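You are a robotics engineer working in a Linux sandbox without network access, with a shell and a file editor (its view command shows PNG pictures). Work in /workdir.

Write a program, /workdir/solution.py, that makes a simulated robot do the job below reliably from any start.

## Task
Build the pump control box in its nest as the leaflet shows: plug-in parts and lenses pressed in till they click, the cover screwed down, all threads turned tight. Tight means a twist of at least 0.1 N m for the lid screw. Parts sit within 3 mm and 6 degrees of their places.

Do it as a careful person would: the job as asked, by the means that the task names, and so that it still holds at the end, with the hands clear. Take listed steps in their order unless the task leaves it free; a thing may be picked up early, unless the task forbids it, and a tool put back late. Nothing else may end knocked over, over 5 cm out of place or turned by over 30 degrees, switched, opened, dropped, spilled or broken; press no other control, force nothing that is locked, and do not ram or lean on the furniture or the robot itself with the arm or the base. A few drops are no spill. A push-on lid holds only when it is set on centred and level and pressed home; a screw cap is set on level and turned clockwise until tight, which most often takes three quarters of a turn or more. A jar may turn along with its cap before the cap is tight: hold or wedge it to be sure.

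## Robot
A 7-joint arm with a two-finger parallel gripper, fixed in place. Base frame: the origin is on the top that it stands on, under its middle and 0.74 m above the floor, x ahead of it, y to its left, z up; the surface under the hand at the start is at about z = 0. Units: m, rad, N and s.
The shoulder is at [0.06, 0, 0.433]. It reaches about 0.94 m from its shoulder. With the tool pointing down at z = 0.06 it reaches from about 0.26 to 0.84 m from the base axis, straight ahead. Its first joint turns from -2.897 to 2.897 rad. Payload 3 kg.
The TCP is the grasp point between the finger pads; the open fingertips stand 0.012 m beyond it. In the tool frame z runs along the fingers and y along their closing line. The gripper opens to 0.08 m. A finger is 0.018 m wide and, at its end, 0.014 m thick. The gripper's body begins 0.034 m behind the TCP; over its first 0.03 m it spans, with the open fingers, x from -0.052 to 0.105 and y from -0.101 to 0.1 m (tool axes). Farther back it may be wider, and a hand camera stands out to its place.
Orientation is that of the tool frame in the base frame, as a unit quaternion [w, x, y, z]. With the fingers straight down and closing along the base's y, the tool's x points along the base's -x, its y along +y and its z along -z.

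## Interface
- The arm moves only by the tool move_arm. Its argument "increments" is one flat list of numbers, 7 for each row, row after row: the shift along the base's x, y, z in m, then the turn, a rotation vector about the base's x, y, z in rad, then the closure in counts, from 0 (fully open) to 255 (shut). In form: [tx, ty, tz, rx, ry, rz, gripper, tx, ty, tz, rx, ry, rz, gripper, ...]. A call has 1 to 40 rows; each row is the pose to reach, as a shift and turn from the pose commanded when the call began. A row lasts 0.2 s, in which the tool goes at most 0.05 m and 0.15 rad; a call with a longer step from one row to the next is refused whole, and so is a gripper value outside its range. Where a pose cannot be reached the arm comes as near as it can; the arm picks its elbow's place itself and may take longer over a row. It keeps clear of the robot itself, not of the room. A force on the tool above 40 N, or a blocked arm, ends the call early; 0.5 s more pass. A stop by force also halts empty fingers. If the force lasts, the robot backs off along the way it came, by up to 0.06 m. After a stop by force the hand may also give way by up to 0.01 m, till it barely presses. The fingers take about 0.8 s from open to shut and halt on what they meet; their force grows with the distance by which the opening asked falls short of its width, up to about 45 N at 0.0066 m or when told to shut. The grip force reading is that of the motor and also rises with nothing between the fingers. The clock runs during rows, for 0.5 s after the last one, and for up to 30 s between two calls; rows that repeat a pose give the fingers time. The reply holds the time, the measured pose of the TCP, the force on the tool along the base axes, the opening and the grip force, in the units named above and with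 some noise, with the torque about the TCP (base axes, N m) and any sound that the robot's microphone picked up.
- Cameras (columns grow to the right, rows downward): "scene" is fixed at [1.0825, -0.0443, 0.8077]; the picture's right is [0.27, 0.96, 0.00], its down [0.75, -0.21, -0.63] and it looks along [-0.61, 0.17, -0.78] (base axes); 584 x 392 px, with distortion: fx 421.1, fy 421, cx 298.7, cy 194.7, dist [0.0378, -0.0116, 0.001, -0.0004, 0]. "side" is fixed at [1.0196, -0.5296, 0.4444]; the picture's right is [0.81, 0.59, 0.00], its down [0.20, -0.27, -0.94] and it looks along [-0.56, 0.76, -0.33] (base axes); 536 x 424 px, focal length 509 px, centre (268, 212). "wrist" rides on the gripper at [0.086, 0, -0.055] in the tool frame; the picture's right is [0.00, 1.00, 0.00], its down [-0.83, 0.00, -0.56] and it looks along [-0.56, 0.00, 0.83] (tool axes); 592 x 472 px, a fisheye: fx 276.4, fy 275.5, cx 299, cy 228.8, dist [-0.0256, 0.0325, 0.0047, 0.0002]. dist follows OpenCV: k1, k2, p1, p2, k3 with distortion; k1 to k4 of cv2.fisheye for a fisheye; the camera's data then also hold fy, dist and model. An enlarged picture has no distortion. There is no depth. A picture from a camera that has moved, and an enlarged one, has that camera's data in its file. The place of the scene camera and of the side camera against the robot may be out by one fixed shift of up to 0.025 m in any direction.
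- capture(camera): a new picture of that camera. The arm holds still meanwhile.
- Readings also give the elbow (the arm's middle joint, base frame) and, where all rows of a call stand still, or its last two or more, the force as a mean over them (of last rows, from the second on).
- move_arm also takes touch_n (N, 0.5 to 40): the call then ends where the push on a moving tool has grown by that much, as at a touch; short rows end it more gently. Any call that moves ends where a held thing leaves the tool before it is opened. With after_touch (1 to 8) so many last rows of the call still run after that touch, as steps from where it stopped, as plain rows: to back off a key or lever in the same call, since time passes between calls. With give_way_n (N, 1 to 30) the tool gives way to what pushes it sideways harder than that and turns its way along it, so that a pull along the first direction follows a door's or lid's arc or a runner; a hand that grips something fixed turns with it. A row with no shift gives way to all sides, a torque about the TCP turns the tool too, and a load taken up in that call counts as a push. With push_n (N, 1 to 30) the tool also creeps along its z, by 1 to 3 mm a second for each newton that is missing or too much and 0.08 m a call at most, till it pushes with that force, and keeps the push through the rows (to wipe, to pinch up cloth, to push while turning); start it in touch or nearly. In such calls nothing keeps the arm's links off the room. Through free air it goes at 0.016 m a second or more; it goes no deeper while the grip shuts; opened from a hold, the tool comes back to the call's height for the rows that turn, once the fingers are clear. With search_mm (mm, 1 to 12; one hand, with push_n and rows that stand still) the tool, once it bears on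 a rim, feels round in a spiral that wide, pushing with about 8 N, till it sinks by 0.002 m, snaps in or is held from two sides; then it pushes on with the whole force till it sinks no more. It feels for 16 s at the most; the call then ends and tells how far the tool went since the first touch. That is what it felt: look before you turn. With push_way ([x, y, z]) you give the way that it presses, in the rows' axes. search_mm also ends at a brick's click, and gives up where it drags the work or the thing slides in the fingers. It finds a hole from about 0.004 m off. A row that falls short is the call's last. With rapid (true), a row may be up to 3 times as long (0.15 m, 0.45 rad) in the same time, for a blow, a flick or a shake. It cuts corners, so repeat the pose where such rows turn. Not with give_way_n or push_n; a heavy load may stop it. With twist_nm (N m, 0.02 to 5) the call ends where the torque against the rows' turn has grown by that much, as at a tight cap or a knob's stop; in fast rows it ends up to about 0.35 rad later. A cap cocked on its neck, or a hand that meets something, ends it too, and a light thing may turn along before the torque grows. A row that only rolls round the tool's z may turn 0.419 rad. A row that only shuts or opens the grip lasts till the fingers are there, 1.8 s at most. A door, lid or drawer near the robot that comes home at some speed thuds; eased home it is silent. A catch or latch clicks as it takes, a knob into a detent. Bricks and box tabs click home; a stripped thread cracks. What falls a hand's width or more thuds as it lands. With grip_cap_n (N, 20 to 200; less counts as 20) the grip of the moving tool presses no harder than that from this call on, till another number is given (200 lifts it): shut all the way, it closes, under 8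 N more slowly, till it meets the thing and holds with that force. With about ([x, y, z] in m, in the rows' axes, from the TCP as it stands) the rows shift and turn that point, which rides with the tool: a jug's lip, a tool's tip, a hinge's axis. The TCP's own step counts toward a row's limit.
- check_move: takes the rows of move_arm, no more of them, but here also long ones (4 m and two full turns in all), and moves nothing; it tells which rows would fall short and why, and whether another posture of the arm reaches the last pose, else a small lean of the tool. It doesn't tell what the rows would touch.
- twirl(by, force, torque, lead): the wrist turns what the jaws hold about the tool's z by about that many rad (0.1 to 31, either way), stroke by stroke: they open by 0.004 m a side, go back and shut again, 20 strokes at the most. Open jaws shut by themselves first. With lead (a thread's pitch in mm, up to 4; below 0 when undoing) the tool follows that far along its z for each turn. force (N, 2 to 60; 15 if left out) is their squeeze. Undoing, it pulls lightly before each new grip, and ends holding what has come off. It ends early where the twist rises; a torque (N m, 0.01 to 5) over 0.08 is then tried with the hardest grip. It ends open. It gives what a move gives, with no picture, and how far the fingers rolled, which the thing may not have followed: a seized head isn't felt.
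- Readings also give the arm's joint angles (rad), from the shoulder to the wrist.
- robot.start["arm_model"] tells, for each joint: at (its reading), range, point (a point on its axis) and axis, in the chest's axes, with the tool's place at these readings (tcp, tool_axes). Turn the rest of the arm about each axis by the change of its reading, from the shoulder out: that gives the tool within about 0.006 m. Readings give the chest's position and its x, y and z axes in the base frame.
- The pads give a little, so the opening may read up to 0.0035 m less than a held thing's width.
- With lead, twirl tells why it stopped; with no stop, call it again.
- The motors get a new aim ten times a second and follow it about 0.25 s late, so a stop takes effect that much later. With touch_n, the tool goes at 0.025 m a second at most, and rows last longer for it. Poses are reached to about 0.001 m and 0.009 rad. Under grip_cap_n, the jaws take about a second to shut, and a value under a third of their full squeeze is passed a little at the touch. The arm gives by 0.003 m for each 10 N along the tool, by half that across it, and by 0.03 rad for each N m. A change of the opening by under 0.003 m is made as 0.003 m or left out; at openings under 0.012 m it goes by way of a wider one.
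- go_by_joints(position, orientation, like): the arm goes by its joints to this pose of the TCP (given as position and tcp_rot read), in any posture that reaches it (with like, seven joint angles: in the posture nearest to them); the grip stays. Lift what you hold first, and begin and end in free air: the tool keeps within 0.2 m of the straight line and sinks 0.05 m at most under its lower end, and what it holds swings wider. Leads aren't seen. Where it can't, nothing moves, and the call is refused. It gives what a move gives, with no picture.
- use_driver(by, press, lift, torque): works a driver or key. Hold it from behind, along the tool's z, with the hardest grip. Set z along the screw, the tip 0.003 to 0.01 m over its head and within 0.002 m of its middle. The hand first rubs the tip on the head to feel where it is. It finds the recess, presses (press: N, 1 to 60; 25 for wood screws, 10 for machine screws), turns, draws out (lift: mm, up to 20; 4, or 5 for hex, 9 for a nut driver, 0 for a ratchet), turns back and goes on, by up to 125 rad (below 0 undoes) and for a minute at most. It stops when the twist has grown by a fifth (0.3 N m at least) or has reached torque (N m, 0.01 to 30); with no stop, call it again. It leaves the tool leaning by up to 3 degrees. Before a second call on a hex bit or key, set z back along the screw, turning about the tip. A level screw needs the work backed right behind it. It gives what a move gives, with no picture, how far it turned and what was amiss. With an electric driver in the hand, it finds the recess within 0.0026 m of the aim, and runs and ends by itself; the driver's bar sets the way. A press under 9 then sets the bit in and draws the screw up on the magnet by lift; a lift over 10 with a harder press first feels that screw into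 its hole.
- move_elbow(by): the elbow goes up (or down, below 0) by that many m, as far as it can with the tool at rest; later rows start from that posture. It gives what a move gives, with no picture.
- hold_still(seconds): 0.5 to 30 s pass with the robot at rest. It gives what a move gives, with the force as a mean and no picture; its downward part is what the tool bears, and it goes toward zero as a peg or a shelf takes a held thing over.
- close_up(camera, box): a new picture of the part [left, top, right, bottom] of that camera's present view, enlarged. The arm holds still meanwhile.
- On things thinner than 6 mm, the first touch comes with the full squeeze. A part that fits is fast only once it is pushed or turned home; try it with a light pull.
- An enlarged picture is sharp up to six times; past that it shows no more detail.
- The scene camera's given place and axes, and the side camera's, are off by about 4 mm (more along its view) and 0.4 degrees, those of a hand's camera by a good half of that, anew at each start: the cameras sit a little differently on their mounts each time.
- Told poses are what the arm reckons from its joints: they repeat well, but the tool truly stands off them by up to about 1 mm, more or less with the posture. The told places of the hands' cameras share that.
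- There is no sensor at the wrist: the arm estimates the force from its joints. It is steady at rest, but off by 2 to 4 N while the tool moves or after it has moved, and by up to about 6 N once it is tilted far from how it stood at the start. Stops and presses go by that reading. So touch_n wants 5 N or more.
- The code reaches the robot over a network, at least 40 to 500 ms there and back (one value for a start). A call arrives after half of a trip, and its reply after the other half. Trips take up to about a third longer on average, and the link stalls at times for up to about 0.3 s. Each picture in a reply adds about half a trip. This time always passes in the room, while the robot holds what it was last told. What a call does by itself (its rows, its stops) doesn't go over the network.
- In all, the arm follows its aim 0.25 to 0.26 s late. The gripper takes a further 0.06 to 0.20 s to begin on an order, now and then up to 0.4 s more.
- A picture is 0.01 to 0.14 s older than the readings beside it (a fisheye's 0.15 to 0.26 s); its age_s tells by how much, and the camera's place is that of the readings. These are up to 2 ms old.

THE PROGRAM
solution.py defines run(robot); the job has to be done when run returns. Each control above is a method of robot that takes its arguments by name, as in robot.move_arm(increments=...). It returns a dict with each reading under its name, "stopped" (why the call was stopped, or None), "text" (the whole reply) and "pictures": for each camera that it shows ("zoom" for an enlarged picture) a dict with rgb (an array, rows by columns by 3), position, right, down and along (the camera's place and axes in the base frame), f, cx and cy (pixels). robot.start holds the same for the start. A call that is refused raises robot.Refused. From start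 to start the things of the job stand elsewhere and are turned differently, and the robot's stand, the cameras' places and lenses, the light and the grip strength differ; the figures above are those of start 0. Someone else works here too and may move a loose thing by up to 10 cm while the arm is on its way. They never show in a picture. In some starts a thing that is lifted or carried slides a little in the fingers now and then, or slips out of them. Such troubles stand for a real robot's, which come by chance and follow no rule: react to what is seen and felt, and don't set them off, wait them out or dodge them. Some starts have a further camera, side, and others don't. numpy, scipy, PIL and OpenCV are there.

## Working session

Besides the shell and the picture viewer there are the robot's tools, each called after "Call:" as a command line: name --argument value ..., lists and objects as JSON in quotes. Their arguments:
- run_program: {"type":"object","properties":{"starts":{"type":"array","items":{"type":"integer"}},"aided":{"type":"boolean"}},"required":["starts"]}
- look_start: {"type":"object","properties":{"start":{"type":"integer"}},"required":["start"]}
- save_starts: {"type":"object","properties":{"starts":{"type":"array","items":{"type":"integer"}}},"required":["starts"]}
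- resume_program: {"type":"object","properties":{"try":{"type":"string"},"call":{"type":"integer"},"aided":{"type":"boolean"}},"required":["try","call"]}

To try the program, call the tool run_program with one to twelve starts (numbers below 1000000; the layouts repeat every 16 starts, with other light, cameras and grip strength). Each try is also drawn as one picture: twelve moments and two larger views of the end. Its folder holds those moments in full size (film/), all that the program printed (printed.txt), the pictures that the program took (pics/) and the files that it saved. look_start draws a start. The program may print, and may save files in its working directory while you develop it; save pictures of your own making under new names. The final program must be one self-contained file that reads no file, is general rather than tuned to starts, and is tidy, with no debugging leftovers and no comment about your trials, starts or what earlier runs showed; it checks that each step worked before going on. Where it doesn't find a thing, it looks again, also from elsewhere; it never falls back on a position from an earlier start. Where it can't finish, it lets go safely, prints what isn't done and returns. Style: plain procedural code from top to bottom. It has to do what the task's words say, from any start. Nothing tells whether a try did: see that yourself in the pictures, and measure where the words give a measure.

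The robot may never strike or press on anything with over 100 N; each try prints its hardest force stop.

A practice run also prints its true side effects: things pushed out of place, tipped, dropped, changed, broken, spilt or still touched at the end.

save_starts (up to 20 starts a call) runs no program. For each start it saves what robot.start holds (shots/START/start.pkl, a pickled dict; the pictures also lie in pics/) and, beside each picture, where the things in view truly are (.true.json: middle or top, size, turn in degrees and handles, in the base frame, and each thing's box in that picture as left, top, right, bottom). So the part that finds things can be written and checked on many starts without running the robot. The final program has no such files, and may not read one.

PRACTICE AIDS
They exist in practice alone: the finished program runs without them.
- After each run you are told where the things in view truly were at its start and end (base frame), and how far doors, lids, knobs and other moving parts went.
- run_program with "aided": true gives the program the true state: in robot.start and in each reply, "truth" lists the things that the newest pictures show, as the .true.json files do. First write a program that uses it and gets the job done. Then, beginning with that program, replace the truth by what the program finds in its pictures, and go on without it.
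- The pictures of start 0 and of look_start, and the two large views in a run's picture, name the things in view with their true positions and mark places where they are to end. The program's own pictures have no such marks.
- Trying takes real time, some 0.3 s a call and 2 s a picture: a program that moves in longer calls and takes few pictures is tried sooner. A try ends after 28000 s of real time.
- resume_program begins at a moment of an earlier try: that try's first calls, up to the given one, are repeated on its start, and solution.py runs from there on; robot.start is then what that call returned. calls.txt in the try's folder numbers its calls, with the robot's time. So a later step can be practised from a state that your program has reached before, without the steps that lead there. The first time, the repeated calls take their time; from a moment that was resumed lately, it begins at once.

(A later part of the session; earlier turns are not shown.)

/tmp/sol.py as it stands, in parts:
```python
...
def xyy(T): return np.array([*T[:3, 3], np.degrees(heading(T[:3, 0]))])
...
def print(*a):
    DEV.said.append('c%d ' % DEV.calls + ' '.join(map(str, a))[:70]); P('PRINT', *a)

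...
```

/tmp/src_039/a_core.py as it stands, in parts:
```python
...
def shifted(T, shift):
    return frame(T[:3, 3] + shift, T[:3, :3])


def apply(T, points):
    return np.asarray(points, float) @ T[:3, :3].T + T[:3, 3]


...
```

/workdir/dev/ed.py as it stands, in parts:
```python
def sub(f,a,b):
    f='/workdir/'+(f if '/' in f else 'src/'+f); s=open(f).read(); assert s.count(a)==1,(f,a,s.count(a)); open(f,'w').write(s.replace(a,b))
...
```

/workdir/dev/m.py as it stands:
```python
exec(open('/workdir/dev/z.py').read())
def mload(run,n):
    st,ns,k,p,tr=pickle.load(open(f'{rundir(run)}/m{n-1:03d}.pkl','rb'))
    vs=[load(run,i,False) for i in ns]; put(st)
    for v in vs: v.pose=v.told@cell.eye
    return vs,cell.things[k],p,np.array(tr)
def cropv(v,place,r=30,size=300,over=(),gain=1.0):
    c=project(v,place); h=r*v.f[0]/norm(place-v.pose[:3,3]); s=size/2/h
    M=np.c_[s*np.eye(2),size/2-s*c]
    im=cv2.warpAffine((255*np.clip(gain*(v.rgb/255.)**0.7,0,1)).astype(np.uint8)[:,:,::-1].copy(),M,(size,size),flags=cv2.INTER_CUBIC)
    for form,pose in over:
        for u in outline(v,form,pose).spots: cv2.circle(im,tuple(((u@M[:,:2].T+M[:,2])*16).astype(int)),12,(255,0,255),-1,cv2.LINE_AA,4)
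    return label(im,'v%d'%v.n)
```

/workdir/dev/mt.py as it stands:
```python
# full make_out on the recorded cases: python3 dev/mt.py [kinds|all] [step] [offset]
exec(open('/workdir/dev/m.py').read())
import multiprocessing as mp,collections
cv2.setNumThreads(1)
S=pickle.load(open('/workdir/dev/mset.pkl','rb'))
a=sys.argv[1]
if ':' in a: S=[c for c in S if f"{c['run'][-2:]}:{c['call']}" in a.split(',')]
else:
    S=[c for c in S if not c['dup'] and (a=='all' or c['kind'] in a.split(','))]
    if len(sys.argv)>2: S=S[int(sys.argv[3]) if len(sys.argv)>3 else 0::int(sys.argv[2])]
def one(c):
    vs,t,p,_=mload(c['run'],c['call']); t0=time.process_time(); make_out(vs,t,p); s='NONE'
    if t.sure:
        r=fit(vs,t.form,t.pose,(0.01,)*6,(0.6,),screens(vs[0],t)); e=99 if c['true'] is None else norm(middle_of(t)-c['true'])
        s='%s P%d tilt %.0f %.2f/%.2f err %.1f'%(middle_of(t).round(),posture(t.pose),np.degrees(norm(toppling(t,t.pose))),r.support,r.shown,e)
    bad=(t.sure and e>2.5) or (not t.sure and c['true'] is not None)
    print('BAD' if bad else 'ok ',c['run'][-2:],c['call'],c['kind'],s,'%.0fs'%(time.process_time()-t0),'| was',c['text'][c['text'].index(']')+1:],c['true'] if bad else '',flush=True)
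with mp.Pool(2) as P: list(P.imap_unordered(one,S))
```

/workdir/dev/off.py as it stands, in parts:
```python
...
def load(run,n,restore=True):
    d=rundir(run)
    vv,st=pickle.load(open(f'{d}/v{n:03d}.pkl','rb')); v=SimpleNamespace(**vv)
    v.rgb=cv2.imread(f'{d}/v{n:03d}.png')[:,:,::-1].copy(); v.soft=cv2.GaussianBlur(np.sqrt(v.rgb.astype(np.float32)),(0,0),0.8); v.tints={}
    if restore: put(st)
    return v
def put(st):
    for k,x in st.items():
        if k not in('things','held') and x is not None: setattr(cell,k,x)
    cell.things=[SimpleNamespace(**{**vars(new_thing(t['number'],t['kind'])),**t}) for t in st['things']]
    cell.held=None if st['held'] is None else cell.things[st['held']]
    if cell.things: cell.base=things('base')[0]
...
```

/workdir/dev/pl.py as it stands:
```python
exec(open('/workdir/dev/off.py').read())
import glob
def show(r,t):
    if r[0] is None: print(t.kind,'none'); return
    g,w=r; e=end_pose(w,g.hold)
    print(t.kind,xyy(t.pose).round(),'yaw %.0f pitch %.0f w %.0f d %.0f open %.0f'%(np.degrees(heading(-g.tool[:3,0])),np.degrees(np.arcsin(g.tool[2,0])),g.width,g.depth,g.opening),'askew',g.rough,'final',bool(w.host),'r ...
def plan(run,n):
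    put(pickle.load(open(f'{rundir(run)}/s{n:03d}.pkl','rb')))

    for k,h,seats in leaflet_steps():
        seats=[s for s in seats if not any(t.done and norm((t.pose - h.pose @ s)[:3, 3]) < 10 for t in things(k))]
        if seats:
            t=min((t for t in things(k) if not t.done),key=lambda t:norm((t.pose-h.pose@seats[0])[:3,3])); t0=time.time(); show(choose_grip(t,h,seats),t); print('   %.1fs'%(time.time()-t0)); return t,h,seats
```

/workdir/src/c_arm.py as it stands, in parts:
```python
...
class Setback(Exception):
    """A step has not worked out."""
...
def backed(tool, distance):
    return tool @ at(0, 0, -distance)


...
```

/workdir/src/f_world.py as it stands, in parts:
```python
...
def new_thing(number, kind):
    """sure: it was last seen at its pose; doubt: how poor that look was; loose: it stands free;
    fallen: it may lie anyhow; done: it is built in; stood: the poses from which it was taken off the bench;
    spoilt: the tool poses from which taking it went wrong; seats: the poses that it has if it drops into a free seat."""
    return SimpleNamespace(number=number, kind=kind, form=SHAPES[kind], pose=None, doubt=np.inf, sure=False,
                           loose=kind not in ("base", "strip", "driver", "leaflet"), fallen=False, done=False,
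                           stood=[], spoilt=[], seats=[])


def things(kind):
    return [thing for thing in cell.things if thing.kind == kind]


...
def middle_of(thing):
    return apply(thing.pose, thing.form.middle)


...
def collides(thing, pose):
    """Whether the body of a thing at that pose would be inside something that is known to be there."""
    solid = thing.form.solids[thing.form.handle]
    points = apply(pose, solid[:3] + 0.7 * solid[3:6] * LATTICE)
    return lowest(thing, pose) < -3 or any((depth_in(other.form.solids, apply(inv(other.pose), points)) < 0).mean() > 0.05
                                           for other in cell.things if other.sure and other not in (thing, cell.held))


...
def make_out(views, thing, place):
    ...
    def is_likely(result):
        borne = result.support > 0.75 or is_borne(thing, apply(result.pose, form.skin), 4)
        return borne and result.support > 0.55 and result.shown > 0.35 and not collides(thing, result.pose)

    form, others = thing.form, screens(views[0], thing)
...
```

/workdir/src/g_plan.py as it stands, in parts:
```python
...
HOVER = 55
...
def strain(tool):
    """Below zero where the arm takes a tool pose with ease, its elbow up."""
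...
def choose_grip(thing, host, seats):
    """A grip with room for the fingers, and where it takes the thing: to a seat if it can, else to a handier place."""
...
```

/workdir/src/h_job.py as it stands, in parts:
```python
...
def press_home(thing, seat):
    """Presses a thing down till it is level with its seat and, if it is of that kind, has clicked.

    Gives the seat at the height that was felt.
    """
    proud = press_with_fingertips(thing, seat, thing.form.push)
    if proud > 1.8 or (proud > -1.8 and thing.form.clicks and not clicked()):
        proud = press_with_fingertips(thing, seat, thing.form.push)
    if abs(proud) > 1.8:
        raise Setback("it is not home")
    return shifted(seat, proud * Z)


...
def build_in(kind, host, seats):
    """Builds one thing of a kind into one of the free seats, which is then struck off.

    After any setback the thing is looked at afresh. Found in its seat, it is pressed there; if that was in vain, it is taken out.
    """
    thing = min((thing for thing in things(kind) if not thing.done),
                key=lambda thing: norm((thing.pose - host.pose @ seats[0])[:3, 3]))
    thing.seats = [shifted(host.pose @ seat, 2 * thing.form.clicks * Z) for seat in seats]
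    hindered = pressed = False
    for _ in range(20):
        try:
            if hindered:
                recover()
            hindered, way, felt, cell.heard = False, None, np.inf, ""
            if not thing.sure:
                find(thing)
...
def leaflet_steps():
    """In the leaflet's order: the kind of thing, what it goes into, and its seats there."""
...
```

```bash
cd /workdir; python3 - <<'E'
exec(open('/workdir/dev/ed.py').read())
sub('h_job.py',"thing.seats = [shifted(host.pose @ seat, 2 * thing.form.clicks * Z) for seat in seats]","thing.seats = [host.pose @ seat for seat in seats if not thing.form.clicks]")
sub('f_world.py','''seats: the poses that it has if it drops into a free seat."""''','''seats: the poses that it has if it drops into a free seat;
    voids: the places where it was felt for in vain."""''')
sub('f_world.py','seats=[])','seats=[], voids=[])')
sub('f_world.py','''        return borne and result.support > 0.55 and result.shown > 0.35 and not collides(thing, result.pose)
''','''        void = any(norm(apply(result.pose, form.middle) - spot) < 8 for spot in thing.voids)
        return borne and result.support > (0.7 if void else 0.55) and result.shown > 0.35 and not collides(thing, result.pose)
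''')
sub('h_job.py','''    if abs(proud) > 1.8:
        raise Setback("it is not home")''','''    if proud < -6:
        thing.voids.append(middle_of(thing))
    if abs(proud) > 1.8:
        raise Setback("it is not home")''')
E
ps aux | grep mt.py | head; cat /tmp/mt1.txt | cut -c1-170
```

```text
agent    11425  0.0  0.0   4320  2632 ?        S    12:43   0:00 grep mt.py
ok  48 131 grommet [441. 115.   9.] P0 tilt 0 0.66/1.00 err 0.5 10s | was  [441.4 115.4   9.8] P0 tilt 0 0.74/1.00 
ok  48 180 grommet [440.  71.   9.] P0 tilt 0 0.68/1.00 err 0.6 10s | was  [439.7  70.5   9.7] P0 tilt 0 0.76/1.00 
ok  48 292 board [207. 351.  14.] P0 tilt 0 0.73/1.00 err 1.2 8s | was  [207.  351.3  14. ] P0 tilt 0 0.73/1.00 
ok  48 107 grommet [451. 191.  36.] P0 tilt 42 0.69/1.00 err 1.3 55s | was  [450.8 190.7  36. ] P0 tilt 42 0.69/1.00 
BAD 48 354 relay [633. 248.  15.] P1 tilt 0 0.68/0.83 err 99.0 41s | was  [633.5 248.5  14.5] P1 tilt 0 0.68/0.83 None
ok  48 381 relay [446. 113.  18.] P0 tilt 0 0.63/1.00 err 0.8 15s | was  [445.6 112.5  19.2] P0 tilt 0 0.77/1.00 
ok  48 455 capacitor [519. 122.  14.] P1 tilt 0 0.71/1.00 err 1.1 10s | was  [518.8 122.2  14.8] P1 tilt 1 0.81/1.00 
ok  48 483 capacitor [485.  68.  22.] P0 tilt 0 0.82/1.00 err 0.8 10s | was  [484.7  67.9  21.5] P0 tilt 0 0.82/1.00 
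ok  48 532 module [490. 287.  41.] P1 tilt 21 0.75/0.94 err 1.0 14s | was  [489.8 287.   40.6] P1 tilt 21 0.75/0.95 
ok  48 429 capacitor [515. 269.  45.] P1 tilt 0 0.66/0.98 err 1.3 39s | was  [514.6 269.5  45. ] P1 tilt 0 0.65/0.98 
ok  48 559 module [481. 115.  18.] P1 tilt 0 0.64/1.00 err 0.9 14s | was  [481.1 115.3  18.5] P1 tilt 0 0.78/1.00 
ok  48 589 module [483.  74.  16.] P0 tilt 0 0.66/1.00 err 0.2 14s | was  [483.   73.8  16.9] P0 tilt 1 0.73/1.00 
ok  48 616 module [482.  71.  16.] P0 tilt 0 0.66/1.00 err 0.7 13s | was  [481.6  71.3  16. ] P0 tilt 0 0.66/1.00 
ok  48 693 fuse [601.  26.  12.] P0 tilt 0 0.61/1.00 err 0.3 14s | was  [601.   25.8  13.5] P0 tilt 1 0.75/1.00 
ok  48 966 sensor plug [518. 246.  33.] P1 tilt 0 0.78/0.99 err 1.2 17s | was  [517.7 246.3  32.7] P1 tilt 0 0.78/0.99 
ok  48 993 sensor plug [522. 116.  10.] P1 tilt 0 0.64/1.00 err 1.1 71s | was  [521.8 115.7  10.5] P1 tilt 1 0.70/1.00 
```

```bash
cd /workdir; cat > /tmp/a.py <<'E'
exec(open('/workdir/dev/pl.py').read())
seen=set()
for d in sorted(glob.glob('/workdir/runs/03[5-9]_start*')):
    lay=int(d.split('start')[1])%16
    ss=sorted(glob.glob(d+'/s[0-9]*.pkl'))
    if lay in seen or not ss: continue
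    seen.add(lay); put(pickle.load(open(ss[0],'rb'))); o=[]
    for k,h,seats in leaflet_steps():
        while seats:
            t=min((t for t in things(k) if not t.done),key=lambda t:norm((t.pose-h.pose@seats[0])[:3,3]))
            g,w=choose_grip(t,h,seats)
            if g is None or not w.host: o.append(f'{k}:{"NONE" if g is None else "staged"}{xyy(t.pose)[:2].round()}'); s=seats[0]; t.pose=h.pose@s
            else:
                s=w.seat
                if strain(backed(g.tool,HOVER))>-0.05: o.append(f'{k} near({strain(backed(g.tool,HOVER)):.2f},p{np.degrees(np.arcsin(g.tool[2,0])):.0f})')
                t.pose=h.pose@w.place
            t.done=True; seats[:]=[x for x in seats if x is not s]
    print(lay,d[-11:],o,flush=True)
E
OMP_NUM_THREADS=1 timeout 570 python3 /tmp/a.py
```

```text
Traceback (most recent call last):
  File "/tmp/a.py", line 10, in <module>
    t=min((t for t in things(k) if not t.done),key=lambda t:norm((t.pose-h.pose@seats[0])[:3,3]))
ValueError: min() iterable argument is empty
```

```bash
cd /workdir && wc -l src/*.py && cat /tmp/mt1.txt | tail -50; ps aux | grep mt.py | head
```

```text
  106 src/a_core.py
  180 src/b_shapes.py
  149 src/c_arm.py
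   53 src/d_cam.py
  238 src/e_fit.py
  277 src/f_world.py
  265 src/g_plan.py
  496 src/h_job.py
 1764 total
ok  52 2305 mains plug [599.  72.  13.] P0 tilt 0 0.60/1.00 err 0.6 15s | was  [598.9  72.5  13.9] P0 tilt 1 0.73/1.00 
ok  53 108 grommet [389. 117.   9.] P0 tilt 0 0.74/1.00 err 0.0 10s | was  [388.7 116.6   9. ] P0 tilt 0 0.74/1.00 
ok  53 85 grommet [366. 138.   6.] P1 tilt 0 0.60/1.00 err 0.7 36s | was  [366.6 138.1   6.2] P1 tilt 2 0.68/1.00 
ok  53 161 grommet [412. 183.  18.] P0 tilt 0 0.63/0.65 err 1.5 27s | was  [412.3 182.9  17.8] P0 tilt 0 0.63/0.65 
ok  53 409 grommet [477. 223.  23.] P0 tilt 0 0.71/1.00 err 0.0 37s | was  [476.9 223.   23.3] P0 tilt 0 0.71/1.00 
ok  53 357 grommet [432. 190.  41.] P0 tilt 0 0.68/1.00 err 1.2 53s | was  [432.2 190.   41.4] P0 tilt 0 0.68/1.00 
BAD 53 460 board [411. 382.  35.] P0 tilt 22 0.71/0.98 err 99.0 16s | was  NONE None
BAD 53 473 board [412. 382.  35.] P0 tilt 22 0.73/0.98 err 99.0 8s | was  NONE None
BAD 53 500 board [411. 382.  34.] P0 tilt 22 0.69/0.98 err 99.0 16s | was  NONE None
BAD 53 485 board [412. 382.  35.] P0 tilt 22 0.71/0.91 err 189.7 16s | was  NONE [227. 343.  14.]
ok  54 105 grommet [251. 162.   9.] P0 tilt 0 0.75/1.00 err 1.1 10s | was  [250.7 162.2   9. ] P0 tilt 0 0.75/1.00 
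ok  53 513 board NONE 14s | was  NONE 
ok  54 156 grommet [441.  70.   9.] P0 tilt 0 0.77/1.00 err 0.7 10s | was  [440.5  69.6   9. ] P0 tilt 0 0.77/1.00 
ok  54 184 grommet [427.  47.   9.] P0 tilt 0 0.74/1.00 err 0.0 10s | was  [427.1  47.1   9. ] P0 tilt 0 0.74/1.00 
ok  54 265 board [454. 277.  42.] P0 tilt 0 0.68/1.00 err 0.8 17s | was  [453.7 277.2  42. ] P0 tilt 0 0.68/1.00 
ok  54 336 relay [498. 391.  16.] P1 tilt 26 0.79/0.88 err 0.5 15s | was  [498.  391.4  15.7] P1 tilt 26 0.80/0.87 
ok  54 424 capacitor [471. 210.  41.] P1 tilt 22 0.74/1.00 err 1.0 10s | was  [471.3 210.4  40.7] P1 tilt 22 0.75/1.00 
ok  54 454 capacitor [443.  72.  22.] P0 tilt 0 0.69/1.00 err 0.5 9s | was  [443.   71.8  21.5] P0 tilt 0 0.68/1.00 
ok  54 535 module [602.  26.   4.] P1 tilt 0 0.72/1.00 err 0.8 14s | was  [601.7  25.6   4. ] P1 tilt 0 0.72/1.00 
ok  54 507 module [716. 352.   4.] P1 tilt 0 0.66/1.00 err 0.6 27s | was  [715.6 351.8   4. ] P1 tilt 0 0.66/1.00 
ok  54 565 module [601.  26.  16.] P0 tilt 0 0.66/1.00 err 0.6 14s | was  [600.6  25.9  16. ] P0 tilt 0 0.67/1.00 
ok  54 614 fuse [602.  26.  12.] P0 tilt 0 0.63/1.00 err 0.6 13s | was  [601.7  25.7  12.8] P0 tilt 2 0.72/1.00 
ok  54 714 fuse [562. 111.  14.] P1 tilt 0 0.74/1.00 err 0.7 14s | was  [561.9 111.3  14.7] P1 tilt 0 0.81/1.00 
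BAD 54 687 fuse [617. 262.  12.] P2 tilt 0 0.68/1.00 err 99.0 39s | was  [616.7 261.9  12. ] P2 tilt 0 0.68/1.00 None
ok  54 741 fuse [562. 116.  12.] P0 tilt 0 0.63/1.00 err 0.5 15s | was  [562.2 115.7  12.8] P0 tilt 0 0.70/1.00 
ok  54 871 mains plug [528.  67.  13.] P0 tilt 0 0.65/1.00 err 0.8 14s | was  [527.9  67.4  12.5] P0 tilt 0 0.65/1.00 
ok  55 105 grommet [387. 153.   9.] P0 tilt 0 0.68/1.00 err 1.0 11s | was  [386.9 153.1   9. ] P0 tilt 0 0.68/1.00 
ok  55 180 board [282. 289.  34.] P0 tilt 14 0.67/1.00 err 1.3 17s | was  [282.7 288.8  33.3] P0 tilt 14 0.68/0.97 
ok  55 266 relay [461. 293.  42.] P1 tilt 30 0.76/1.00 err 1.8 15s | was  [460.6 292.6  42. ] P1 tilt 30 0.77/1.00 
ok  55 293 relay [559.  66.  15.] P1 tilt 0 0.74/1.00 err 1.0 15s | was  [559.3  66.1  14.5] P1 tilt 0 0.75/1.00 
ok  54 788 sensor plug [649. 150.  13.] P0 tilt 0 0.63/1.00 err 1.0 83s | was  [648.6 150.4  12.5] P0 tilt 0 0.63/1.00 
ok  55 321 relay [562.  65.  18.] P0 tilt 0 0.67/1.00 err 1.5 15s | was  [561.7  64.7  18. ] P0 tilt 0 0.66/1.00 
ok  55 372 capacitor [600.  67.  22.] P0 tilt 0 0.75/1.00 err 1.6 10s | was  [599.6  66.6  21.5] P0 tilt 0 0.75/1.00 
ok  55 424 module [684. 238.  16.] P0 tilt 0 0.65/1.00 err 1.6 13s | was  [684.4 238.5  17.2] P0 tilt 0 0.72/1.00 
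ok  55 471 fuse [591. 218.   5.] P1 tilt 0 0.67/1.00 err 1.4 15s | was  [591.3 217.6   5.7] P1 tilt 3 0.76/1.00 
ok  55 518 fuse [600.  66.   5.] P1 tilt 0 0.62/1.00 err 1.1 14s | was  [600.3  65.9   6. ] P1 tilt 6 0.82/1.00 
ok  55 546 fuse [601.  66.  12.] P0 tilt 0 0.59/1.00 err 1.7 14s | was  [600.9  66.3  13.3] P0 tilt 0 0.73/1.00 
ok  55 596 fuse [640.  21.  12.] P0 tilt 0 0.59/1.00 err 1.0 14s | was  [639.6  21.3  12.7] P0 tilt 2 0.67/1.00 
ok  55 1070 mains plug [604. 129.  13.] P0 tilt 0 0.60/1.00 err 1.4 14s | was  [604.3 129.   13.9] P0 tilt 1 0.68/1.00 
ok  55 1096 mains plug [559. 112.  13.] P0 tilt 0 0.55/1.00 err 1.3 14s | was  [559.1 111.7  14. ] P0 tilt 0 0.64/1.00 
ok  56 160 grommet [ 465. -233.    6.] P1 tilt 0 0.72/0.99 err 1.1 9s | was  [ 465.4 -233.1    5.5] P1 tilt 0 0.72/0.99 
ok  56 190 grommet [ 422. -257.    6.] P1 tilt 0 0.80/1.00 err 1.1 9s | was  [ 421.7 -257.3    5.5] P1 tilt 0 0.80/1.00 
ok  56 217 grommet [ 391. -289.    6.] P1 tilt 0 0.78/1.00 err 1.0 9s | was  [ 390.7 -288.6    5.5] P1 tilt 0 0.78/1.00 
ok  56 244 grommet [ 386. -285.    6.] P1 tilt 0 0.76/1.00 err 0.6 9s | was  [ 386.4 -285.     5.5] P1 tilt 0 0.76/1.00 
ok  56 271 grommet [ 364. -263.    9.] P0 tilt 0 0.71/1.00 err 0.7 10s | was  [ 363.5 -262.6    9. ] P0 tilt 0 0.71/1.00 
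ok  56 320 board [477. -60.  70.] P0 tilt 32 0.84/1.00 err 1.8 9s | was  [477.3 -60.2  70.1] P0 tilt 32 0.84/1.00 
ok  56 458 fuse [ 629. -459.   12.] P0 tilt 0 0.63/1.00 err 0.5 14s | was  [ 629.3 -458.6   12.9] P0 tilt 1 0.74/1.00 
ok  56 484 fuse [ 445. -407.   12.] P0 tilt 0 0.62/1.00 err 0.8 14s | was  [ 445.  -407.1   12.8] P0 tilt 1 0.72/1.00 
ok  56 715 sensor plug [ 451. -286.    6.] P1 tilt 0 0.69/1.00 err 0.4 82s | was  [ 451.4 -285.9    6. ] P1 tilt 0 0.69/1.00 
ok  56 688 sensor plug [ 620. -273.    6.] P1 tilt 0 0.69/1.00 err 1.2 98s | was  [ 620.1 -273.4    6. ] P1 tilt 0 0.69/1.00 
agent    11570  0.0  0.0   4320  2668 ?        S    13:08   0:00 grep mt.py
```

```bash
cd /workdir && cat src/a_core.py src/b_shapes.py src/c_arm.py
```

```text
"""Builds the pump control box in its nest, in the order of the leaflet.

Lengths are in mm, angles in rad, and a pose is a 4 x 4 matrix in the robot's base frame.
A thing's own frame lies in the middle of its underside, x along its long side.
"""
import contextlib
import itertools
import re
from types import SimpleNamespace

import cv2
import numpy as np
from numpy.linalg import inv, norm
from scipy.ndimage import uniform_filter
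from scipy.spatial.transform import Rotation

cell = SimpleNamespace()    # all that is known about the robot and the bench


# ---------------------------------------------------------------- poses

X, Y, Z = np.eye(3)
DOWN = np.diag([-1.0, 1.0, -1.0])


def rot(vector):
    return cv2.Rodrigues(np.asarray(vector, float))[0]


def rotvec(R):
    return Rotation.from_matrix(R).as_rotvec()


def frame(place, R=np.eye(3)):
    T = np.eye(4)
    T[:3, :3], T[:3, 3] = R, place
    return T


def at(x, y, z=0.0, yaw=0.0):
    return frame((x, y, z), rot(yaw * Z))


def shifted(T, shift):
    return frame(T[:3, 3] + shift, T[:3, :3])


def apply(T, points):
    return np.asarray(points, float) @ T[:3, :3].T + T[:3, 3]


def turned(place, R):
    """The displacement that turns things about a place."""
    return frame(place - R @ place, R)


def unit(v):
    return v / (norm(v, axis=-1, keepdims=True) + 1e-12)


def wrap(angle):
    return (angle + np.pi) % (2 * np.pi) - np.pi


def heading(v):
    return np.arctan2(v[1], v[0])


def toward(angle):
    return np.array([np.cos(angle), np.sin(angle), 0.0])


def angle_between(a, b):
    return np.arctan2(norm(np.cross(a, b)), a @ b)


def swing(a, b):
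    """The shortest turn from direction a to direction b, as a rotation vector."""
    return unit(np.cross(a, b)) * angle_between(a, b)


def hand(place, yaw, pitch=0.0):
    """A tool pose whose camera looks toward yaw; a positive pitch raises the camera."""
    return frame(place, rot(yaw * Z) @ rot(pitch * Y) @ DOWN)


def bearing(place):
    return heading(place - cell.shoulder)


def wrist_roll(T):
    """The tool's turn against the arm's plane, in the range of the last joint, and its lean."""
    lean = swing(-Z, T[:3, 2])
    yaw = heading(-(rot(-lean) @ T[:3, 0]))
    return wrap(yaw - bearing(T[:3, 3]) - 0.78) + 0.78, lean


def glide(A, B, step, turn_step=0.13):
    """Evenly spaced tool poses from A (left out) to B."""
    (roll_a, lean_a), (roll_b, lean_b) = wrist_roll(A), wrist_roll(B)
    a, b = A[:3, 3], B[:3, 3]
    turn = roll_b - roll_a + wrap(bearing(b) - bearing(a))
    n = int(np.ceil(max(norm(b - a) / step, np.hypot(turn, norm(lean_b - lean_a)) / turn_step, 1)))
    return [frame(a + t * (b - a), rot(lean_a + t * (lean_b - lean_a))
                  @ rot((bearing(a) + roll_a + t * turn) * Z) @ DOWN)
            for t in np.arange(1, n + 1) / n]


# ---------------------------------------------------------------- shapes

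def block(x, y, low, high, length, width, corner=0.0, edge=0.0, foot=None):
    """An upright block: its middle, its half sizes, the radius of its corners, of its upper and of its lower edges."""
    return [x, y, (low + high) / 2, length / 2, width / 2, (high - low) / 2, max(corner, edge), edge,
            edge if foot is None else foot]


def drum(x, y, low, high, diameter, edge=0.0, foot=None):
    return block(x, y, low, high, diameter, diameter, diameter / 2, edge, foot)


def girdle(half_x, half_y, corner, spacing):
    """Points round a rounded rectangle, and the outward direction at each."""
    a, b = half_x - corner, half_y - corner
    ends = np.cumsum([0, 2 * b, np.pi / 2 * corner, 2 * a, np.pi / 2 * corner])
    count = max(4, int(ends[-1] / spacing))
    along = (np.arange(count) + 0.5) / count * ends[-1]
    turn = np.interp(along, ends, np.array([0, 0, 1, 1, 2]) * np.pi / 2)
    out = np.c_[np.cos(turn), np.sin(turn), 0 * turn]
    points = corner * out + np.c_[np.interp(along, ends, [a, a, a, -a, -a]),
                                  np.interp(along, ends, [-b, b, b, b, b]), 0 * turn]
    return np.r_[points, -points], np.r_[out, -out]


def edges_of(solid, owner, spacing):
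    """Rows of: point on the core, normals of the two faces that meet there, direction, radius, owner."""
    middle, (hx, hy, hz, corner, edge, foot), rows = np.array(solid[:3]), solid[3:], []
    for up, radius in ((-1, foot), (1, edge)):
        step = min(spacing, (hx + hy) / 3) * (1 - radius / max(hx, hy))
        ring = zip(*girdle(hx - radius, hy - radius, corner - radius, step))
        if hz == 0:
            return [[*(middle + p), *Z, *-Z, *np.cross(Z, out), 0, -1] for p, out in ring]
        rows += [[*(middle + p + up * (hz - radius) * Z), *(up * Z), *out, *np.cross(Z, out), radius, owner] for p, out in ring]
    heights = np.arange(foot - hz + min(spacing / 2, hz - edge), hz - edge, spacing)
    return rows + [[*(middle + [i * (hx - corner), j * (hy - corner), z]), *(i * X), *(j * Y), *Z, corner, owner]
                   for i in (-1, 1) for j in (-1, 1) for z in heights]


def skin_of(solids, spacing):
    """Points on the sides and the underside of solids."""
    points = []
    for solid in solids:
        ring = girdle(solid[3], solid[4], solid[6], spacing)[0]
        heights = np.linspace(-solid[5], solid[5], 2 + int(2 * solid[5] / spacing))
        points += [ring + solid[:3] + z * Z for z in heights] + [ring / 2 + solid[:3] - solid[5] * Z]
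    return np.vstack(points)


def shape(solids, colour, marks=(), extras=(), signs=(), repeat=2 * np.pi, rolls=(), **handling):
    """Solids and flat marks are matched in pictures, extras only take up room, signs are coloured spots.

    repeat is the turn after which it looks the same; rolls are the turns that lay it down;
    most_tilt bounds its tilt after a fall; patch is the least area of its colour, which may have gaps of some width.
    handling: the solid to take it by, how far the fingers may overlap that and how hard they
    may squeeze, the depth of its seat, how far the hand may lean there, the push that it takes, and whether it clicks.
    """
    solids = np.array(solids, float)
    low, high = (solids[:, :3] - solids[:, 3:6]).min(0), (solids[:, :3] + solids[:, 3:6]).max(0)
    radius, middle = norm(high - low) / 2, (low + high) / 2
    edges = [row for owner, solid in enumerate([*solids, *marks]) for row in edges_of(solid, owner, radius / 16)]
    skin = skin_of(solids, radius / 10)
    rests = [frame(-(R @ middle) * [1, 1, 0] - (skin @ R[2]).min() * Z, R)
             for R in map(rot, np.radians([(0, 0, 0), *rolls]))]
    return SimpleNamespace(solids=np.array([*solids, *extras], float), matched=len(solids), edges=np.array(edges),
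                           skin=skin, size=high - low, middle=middle, radius=radius, colour=colour,
                           signs=signs or [(colour, middle + 0.7 * (skin[::7] - middle))], repeat=repeat, rests=rests,
                           **{"patch": 0.15 * radius ** 2, "gaps": 0.3 * radius, "handle": 0, "clicks": False,
                              "squeeze": 200, "lean": 0.02, "push": 14, "most_tilt": 0.7 if radius > 50 else np.pi,
                              **handling})


def plug(length, width, height, colour):
    return shape([block(0, 0, 8, height, length, width, edge=1.0), block(0, 0, 0, 8, length - 3, width - 3)], colour,
                 repeat=np.pi, rolls=[(90, 0, 0), (0, 90, 0), (180, 0, 0)], overlaps=(14, 10, 7, 5), entry=9, lean=0.62,
                 push=32, clicks=True)


def lens(colour):
    return shape([drum(0, 0, 6, 20, 16.4, edge=6.2, foot=0), drum(0, 0, 0, 6, 11.1, foot=1.3)], colour,
                 repeat=0, rolls=[(90, 0, 0), (180, 0, 0)], overlaps=(12.2,), entry=6, push=32, clicks=True)


def streak(x0, x1, y, z):
    return np.linspace((x0, y, z), (x1, y, z), 9)


SHAPES = {
    "mains plug": plug(26, 12, 25, "orange"),
    "motor plug": plug(33, 12, 25, "green"),
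    "sensor plug": plug(19, 12, 25, "grey"),
    "fuse": plug(28, 10, 24, "red"),
    "module": plug(35, 8, 32, "yellow"),
    "relay": plug(29, 17, 36, "blue"),
    "capacitor": shape([drum(0, 0, 8, 43, 28, edge=1.0), drum(0, 0, 0, 8, 23)], "grey",
                       repeat=0, rolls=[(90, 0, 0), (180, 0, 0)], overlaps=(14, 10, 7), entry=9, push=32, clicks=True),
    "grommet": shape([block(0, 0, 0, 18, 20.5, 10.9), *(block(0, y, 0, 18, 26, 3.55) for y in (-3.73, 3.73))], "black",
                     repeat=np.pi, rolls=[(90, 0, 0), (0, 90, 0)], overlaps=(12, 8, 5), squeeze=20, entry=18, lean=0.36,
                     most_tilt=1.6),
    "green lens": lens("green"),
    "red lens": lens("red"),
    "screw": shape([drum(0, 0, 20, 24, 10.8, edge=0.8), drum(0, 0, 0, 20, 6)], "grey",
                   repeat=0, rolls=[(83, 0, 0), (180, 0, 0)], overlaps=(3.6,), entry=16, push=6, lean=1.1),
}

THREAD = 4      # how far a screw goes down on its thread

SOCKETS = [("relay", 46, 34), ("capacitor", -46, 32), ("module", 0, 36), ("fuse", -46, -4), ("fuse", 46, -4),
           ("sensor plug", 46, -40), ("motor plug", 0, -40), ("mains plug", -46, -40)]

SHAPES["board"] = shape(
    [block(0, 0, 0, 2, 150, 114, corner=3), block(0, -4, 2, 28, 28, 20),
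     *(block(x, y, 2, 11, *(SHAPES[kind].size[:2] + 2.6), corner=15.3 * (kind == "capacitor")) for kind, x, y in SOCKETS)],
    "green", marks=[drum(x, y, 2, 2, 6) for x in (-68, 68) for y in (-50, 50)],
    signs=[("green", np.r_[streak(-60, 60, 53, 2), streak(-60, 60, -53, 2), streak(-70, 70, 14, 2)]),
           ("yellow", np.r_[streak(-16, 16, 31.7, 10), streak(-16, 16, 40.3, 10)])],
    handle=1, overlaps=(14, 10), entry=8, lean=0.36)

SHAPES["cover"] = shape(
    [block(0, 0, 0, 42, 200, 152, corner=5, edge=2), block(0, 0, 42, 58, 82, 37, edge=2)], "teal",
    marks=[*(drum(x, 0, 42, 42, 6.4) for x in (-86, 86)), *(drum(x, -48, 42, 42, 12) for x in (-26, 26)),
           block(0, 50, 42, 42, 36.6, 14)],
    signs=[("teal", np.r_[streak(-80, 80, 30, 42), streak(-80, 80, -30, 42)]),
           ("teal", np.r_[streak(-16, 16, -45, 42), streak(-16, 16, -55, 42)]),
           ("lemon", np.r_[streak(-16, 16, 45, 42), streak(-16, 16, 55, 42)])],
    patch=8000, gaps=6, handle=1, overlaps=(13, 10), entry=14, lean=0.36)

SHAPES["base"] = shape(
    [block(0, 0, 10, 14, 200, 152, corner=5), block(0, 74.5, 14, 32, 192, 3),
     *(block(x, 0, 14, 32, 3, 144) for x in (-98.5, 98.5)),
     *(block(x, -74.5, 14, 32, length, 3) for x, length in ((-76.25, 39.5), (-23, 25), (23, 25), (76.25, 39.5))),
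     *(drum(x, 0, 14, 70.7, 12) for x in (-86, 86))], "teal",
    marks=[*(drum(x, 0, 70.7, 70.7, 5.2) for x in (-86, 86)),
           *(drum(x, y, 20, 20, 9.8) for x in (-68, 68) for y in (-42, 58))],
    extras=[block(0, 4, 0, 10, 241, 184), *(block(x, y, 14, 40, 12, 12) for x in (-91, 91) for y in (-67, 67)),
            *(drum(x, y, 10, 16, 13) for x in (-112, 112) for y in (-60, 87)), block(0, 80.5, 10, 18, 160, 8),
            *(block(side * 104.5, 11, 10, 18, 8, 102) for side in (-1, 1)),
            *(block(side * 82, -80.5, 10, 18, 21, 8) for side in (-1, 1))],
    patch=22000, gaps=6)

SHAPES["strip"] = shape([block(67.5, 0, 0, 8, 167, 32, corner=4), block(112.5, 0, 8, 14, 74, 24, corner=3)], "white",
                        signs=[("green", streak(-3, 3, 0, 18)), ("red", streak(42, 48, 0, 18))], patch=100)
SHAPES["driver"] = shape([block(0, 0, 0, 65, 70, 106)], "black", repeat=np.pi,
                         extras=[drum(0, 0, 65, 125, 36), block(0, 0, 110, 250, 56, 56, corner=12)],
                         signs=[("black", streak(-30, 30, 0, 30)),
                                *(("orange", np.r_[streak(-15, 15, -10, z), streak(-15, 15, 10, z)]) for z in (200, 140))])
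SHAPES["leaflet"] = shape([block(0, 0, -1, 0, 422, 303)], "white",
                          signs=[("teal", np.r_[streak(-185, -20, 75, 0), streak(130, 175, -22, 0)]),
                                 ("teal", np.r_[streak(-180, 190, -92, 0), streak(-160, 190, -125, 0)]),
                                 ("grey", np.vstack([streak(-200, 200, y, 0) for y in (-147, -60, 31, 135)]))])
SHAPES["base"].rests = SHAPES["strip"].rests = [np.eye(4)]
SHAPES["leaflet"].rests = [frame(135 * Z, rot(np.radians(60) * X))]

STAND = np.array([block(-62, 40, 65, 100, 418, 350), block(20, 0, 100, 245, 230, 190, corner=90),
                  drum(60, 0, 100, 520, 120), drum(-200, 150, 0, 900, 120)])


def hand_solids(opening):
    """What of the hand hides things from its camera, in the tool frame."""
    return np.array([block(0, 0, -110, -31, 30, 204),
                     *(block(0, side * (opening / 2 + 7), -7, 12.5, 19, 14) for side in (-1, 1)),
                     *(block(0, side * (opening / 2 + 16), -35, -7, 24, 30) for side in (-1, 1))])


def depth_in(solids, points):
    """The distance of points from the nearest solid, below zero inside it."""
    q = np.abs(points[:, None] - solids[:, :3]) - solids[:, 3:6]
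    flat = q[..., :2] + solids[:, 6:7]
    side = norm(np.maximum(flat, 0), axis=-1) + np.minimum(flat.max(-1), 0) - solids[:, 6]
    return (np.hypot(np.maximum(side, 0), np.maximum(q[..., 2], 0)) + np.minimum(np.maximum(side, q[..., 2]), 0)).min(1)


def blocked(solids, points, eye):
    """For each point and each solid, whether the solid lies between the point and the eye."""
    half = solids[:, 3:6] + 0.03 - 0.12 * solids[:, 6:7] * [1, 1, 0]
    ray = (eye - points + 1e-9)[:, None]
    middle, spread = (solids[:, :3] - points[:, None]) / ray, half / np.abs(ray)
    return np.maximum((middle - spread).max(-1), 0) < np.minimum((middle + spread).min(-1), 1)


# ---------------------------------------------------------------- the arm

STIFFNESS = 3.2     # of the arm, downward, in N for each mm


class Setback(Exception):
    """A step has not worked out."""


class Impasse(Exception):
    """The job cannot go on."""


def note(reply):
    """Keeps the readings of a reply."""
    if "position" in reply:
        w, x, y, z = reply["tcp_rot"]
        cell.tool = frame(1000 * np.array(reply["position"]), Rotation.from_quat([x, y, z, w]).as_matrix())
        cell.gap = 1000 * reply["finger_gap"]
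        cell.force = np.array(reply["contact_force"])
        cell.elbow, cell.joints = 1000 * np.array(reply["elbow"]), reply["joint angles"]
    cell.heard += str(reply.get("heard", ""))
    return reply


def rows_for(poses):
    closure = float(np.clip(255 * (1 - cell.opening / 80), 0, 255))
    return [float(v) for T in poses for v in
            (*(T[:3, 3] - cell.aim[:3, 3]) / 1000, *rotvec(T[:3, :3] @ cell.aim[:3, :3].T), closure)]


def send(poses, **options):
    """Runs the tool through the poses, 0.2 s each; gives the reason of a stop, or None."""
    for first in range(0, len(poses), 22):
        part = poses[first:first + 22]
        moved = norm(part[-1][:3, 3] - cell.aim[:3, 3])
        reply = note(cell.robot.move_arm(increments=rows_for(part), **options))
        cell.aim = part[-1]
        miss = cell.tool[:3, 3] - cell.aim[:3, 3]
        twist = rotvec(cell.tool[:3, :3] @ cell.aim[:3, :3].T)
        if reply["stopped"] or "push_n" in options:
            cell.aim = cell.tool if norm(twist) > 0.015 else shifted(cell.aim, miss)
            if "passed its limit" in str(reply["stopped"]):
                raise Setback("the hand has met something hard")
            return reply["stopped"]
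        if moved > 1.5:
            share = 1.0 if norm(miss) > 2 or norm(twist) > 0.03 else 0.4
            turn = rot(share * twist) if moved > 20 else np.eye(3)
            cell.aim = frame(cell.aim[:3, 3] + share * miss, turn @ cell.aim[:3, :3])
    return None


def move(*goals, step=30.0, **options):
    """Moves in straight lines through the goals, step mm in each row, and rests a moment at each."""
    poses, last = [], cell.aim
    for goal in goals:
        poses += glide(last, goal, step) + [goal]
        last = goal
    stop = send(poses, **options)
    if stop:
        raise Setback(stop)


def roll(angle):
    """Turns the upright tool clockwise about itself."""
    for _ in range(2):
        stop = send([frame(cell.aim[:3, 3], rot(-turn * Z) @ cell.aim[:3, :3]) for turn in np.linspace(0, angle / 2, 7)[1:]])
        if stop:
            raise Setback(stop)


def apart(A, B):
    """How far two tool poses differ, a radian counting as 50 mm."""
    return norm(A[:3, 3] - B[:3, 3]) + 50 * norm(rotvec(A[:3, :3] @ B[:3, :3].T))


def backed(tool, distance):
    return tool @ at(0, 0, -distance)


def settle(goal):
    """Brings the tool exactly over a goal. Small moves up and down shake off the joints' friction."""
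    move(goal, step=8)
    for attempt in range(6):
        if norm((cell.tool - goal)[:2, 3]) < 0.35:
            break
        move(shifted(goal, 2 * (1 - attempt % 2) * Z))


def press(force, rounds=7, **options):
    """Creeps down with that force till the tool sinks no more."""
    for _ in range(rounds):
        height = cell.tool[2, 3]
        stop = send([cell.aim] * 9, push_n=force, push_way=[0, 0, -1], **options)
        if stop or height - cell.tool[2, 3] < 1.5:
            break


def clicked():
    return "snap" in cell.heard


def bear(force, floor=0.0):
    """Raises or eases the push on what is under the tool to that force, but goes no lower than floor.

    It goes in small steps, so that nothing is struck when a part gives way, and it slants
    toward the robot, since the loaded arm yields outward. After a click a light push is enough.
    """
    way = -Z - 0.13 * toward(bearing(cell.tool[:3, 3]))
    for _ in range(12):
        step = min(((min(force, 15) if clicked() else force) - cell.force[2]) / STIFFNESS, 4)
        if abs(step) < 0.6 or (step > 0 and cell.tool[2, 3] < floor):
            break
        goal = shifted(cell.aim, step * way)
        if send(glide(cell.aim, goal, 1.0 if step > 0 else 3.0) + [goal]):
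            break
    cell.aim = shifted(cell.aim, cell.tool[:3, 3] - cell.aim[:3, 3])


def set_fingers(opening, **options):
    cell.opening = opening
    send([cell.aim], **options)


def raise_elbow():
    """Brings the elbow back over the arm when it has drifted to one side."""
    side = toward(bearing(cell.tool[:3, 3] - 207 * cell.tool[:3, 2]) + np.pi / 2)
    if abs((cell.elbow - cell.shoulder) @ side) > 60 and abs(cell.joints[4]) < np.pi / 2:
        note(cell.robot.move_elbow(by=0.2))


def rise_to(height):
    send(glide(cell.aim, shifted(cell.aim, max(height - cell.aim[2, 3], 0) * Z), 20))


def untangle():
    """Near the robot the arm may wind itself into a posture that reaches little. It is set right high over the bench."""
    way, turn = bearing(cell.tool[:3, 3]), np.clip(wrist_roll(cell.tool)[0], -1.5, 3)
    outward = max(340 - norm((cell.tool[:3, 3] - cell.shoulder)[:2]), 0) * toward(way)
    goal = hand(cell.shoulder * [1, 1, 0] + 490 * toward(way) + 340 * Z, way + turn)
    for corner in (*(shifted(cell.aim, outward + max(height - cell.aim[2, 3], 0) * Z) for height in (150, 300)), goal):
        send(glide(cell.aim, corner, 25))
    with contextlib.suppress(cell.robot.Refused):
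        note(cell.robot.go_by_joints(position=list(goal[:3, 3] / 1000),
                                     orientation=list(np.roll(Rotation.from_matrix(goal[:3, :3]).as_quat(), 1)),
                                     like=[way, -0.05, 0, 2.4, 0, 0.75, -turn]))
    cell.aim = cell.tool
```

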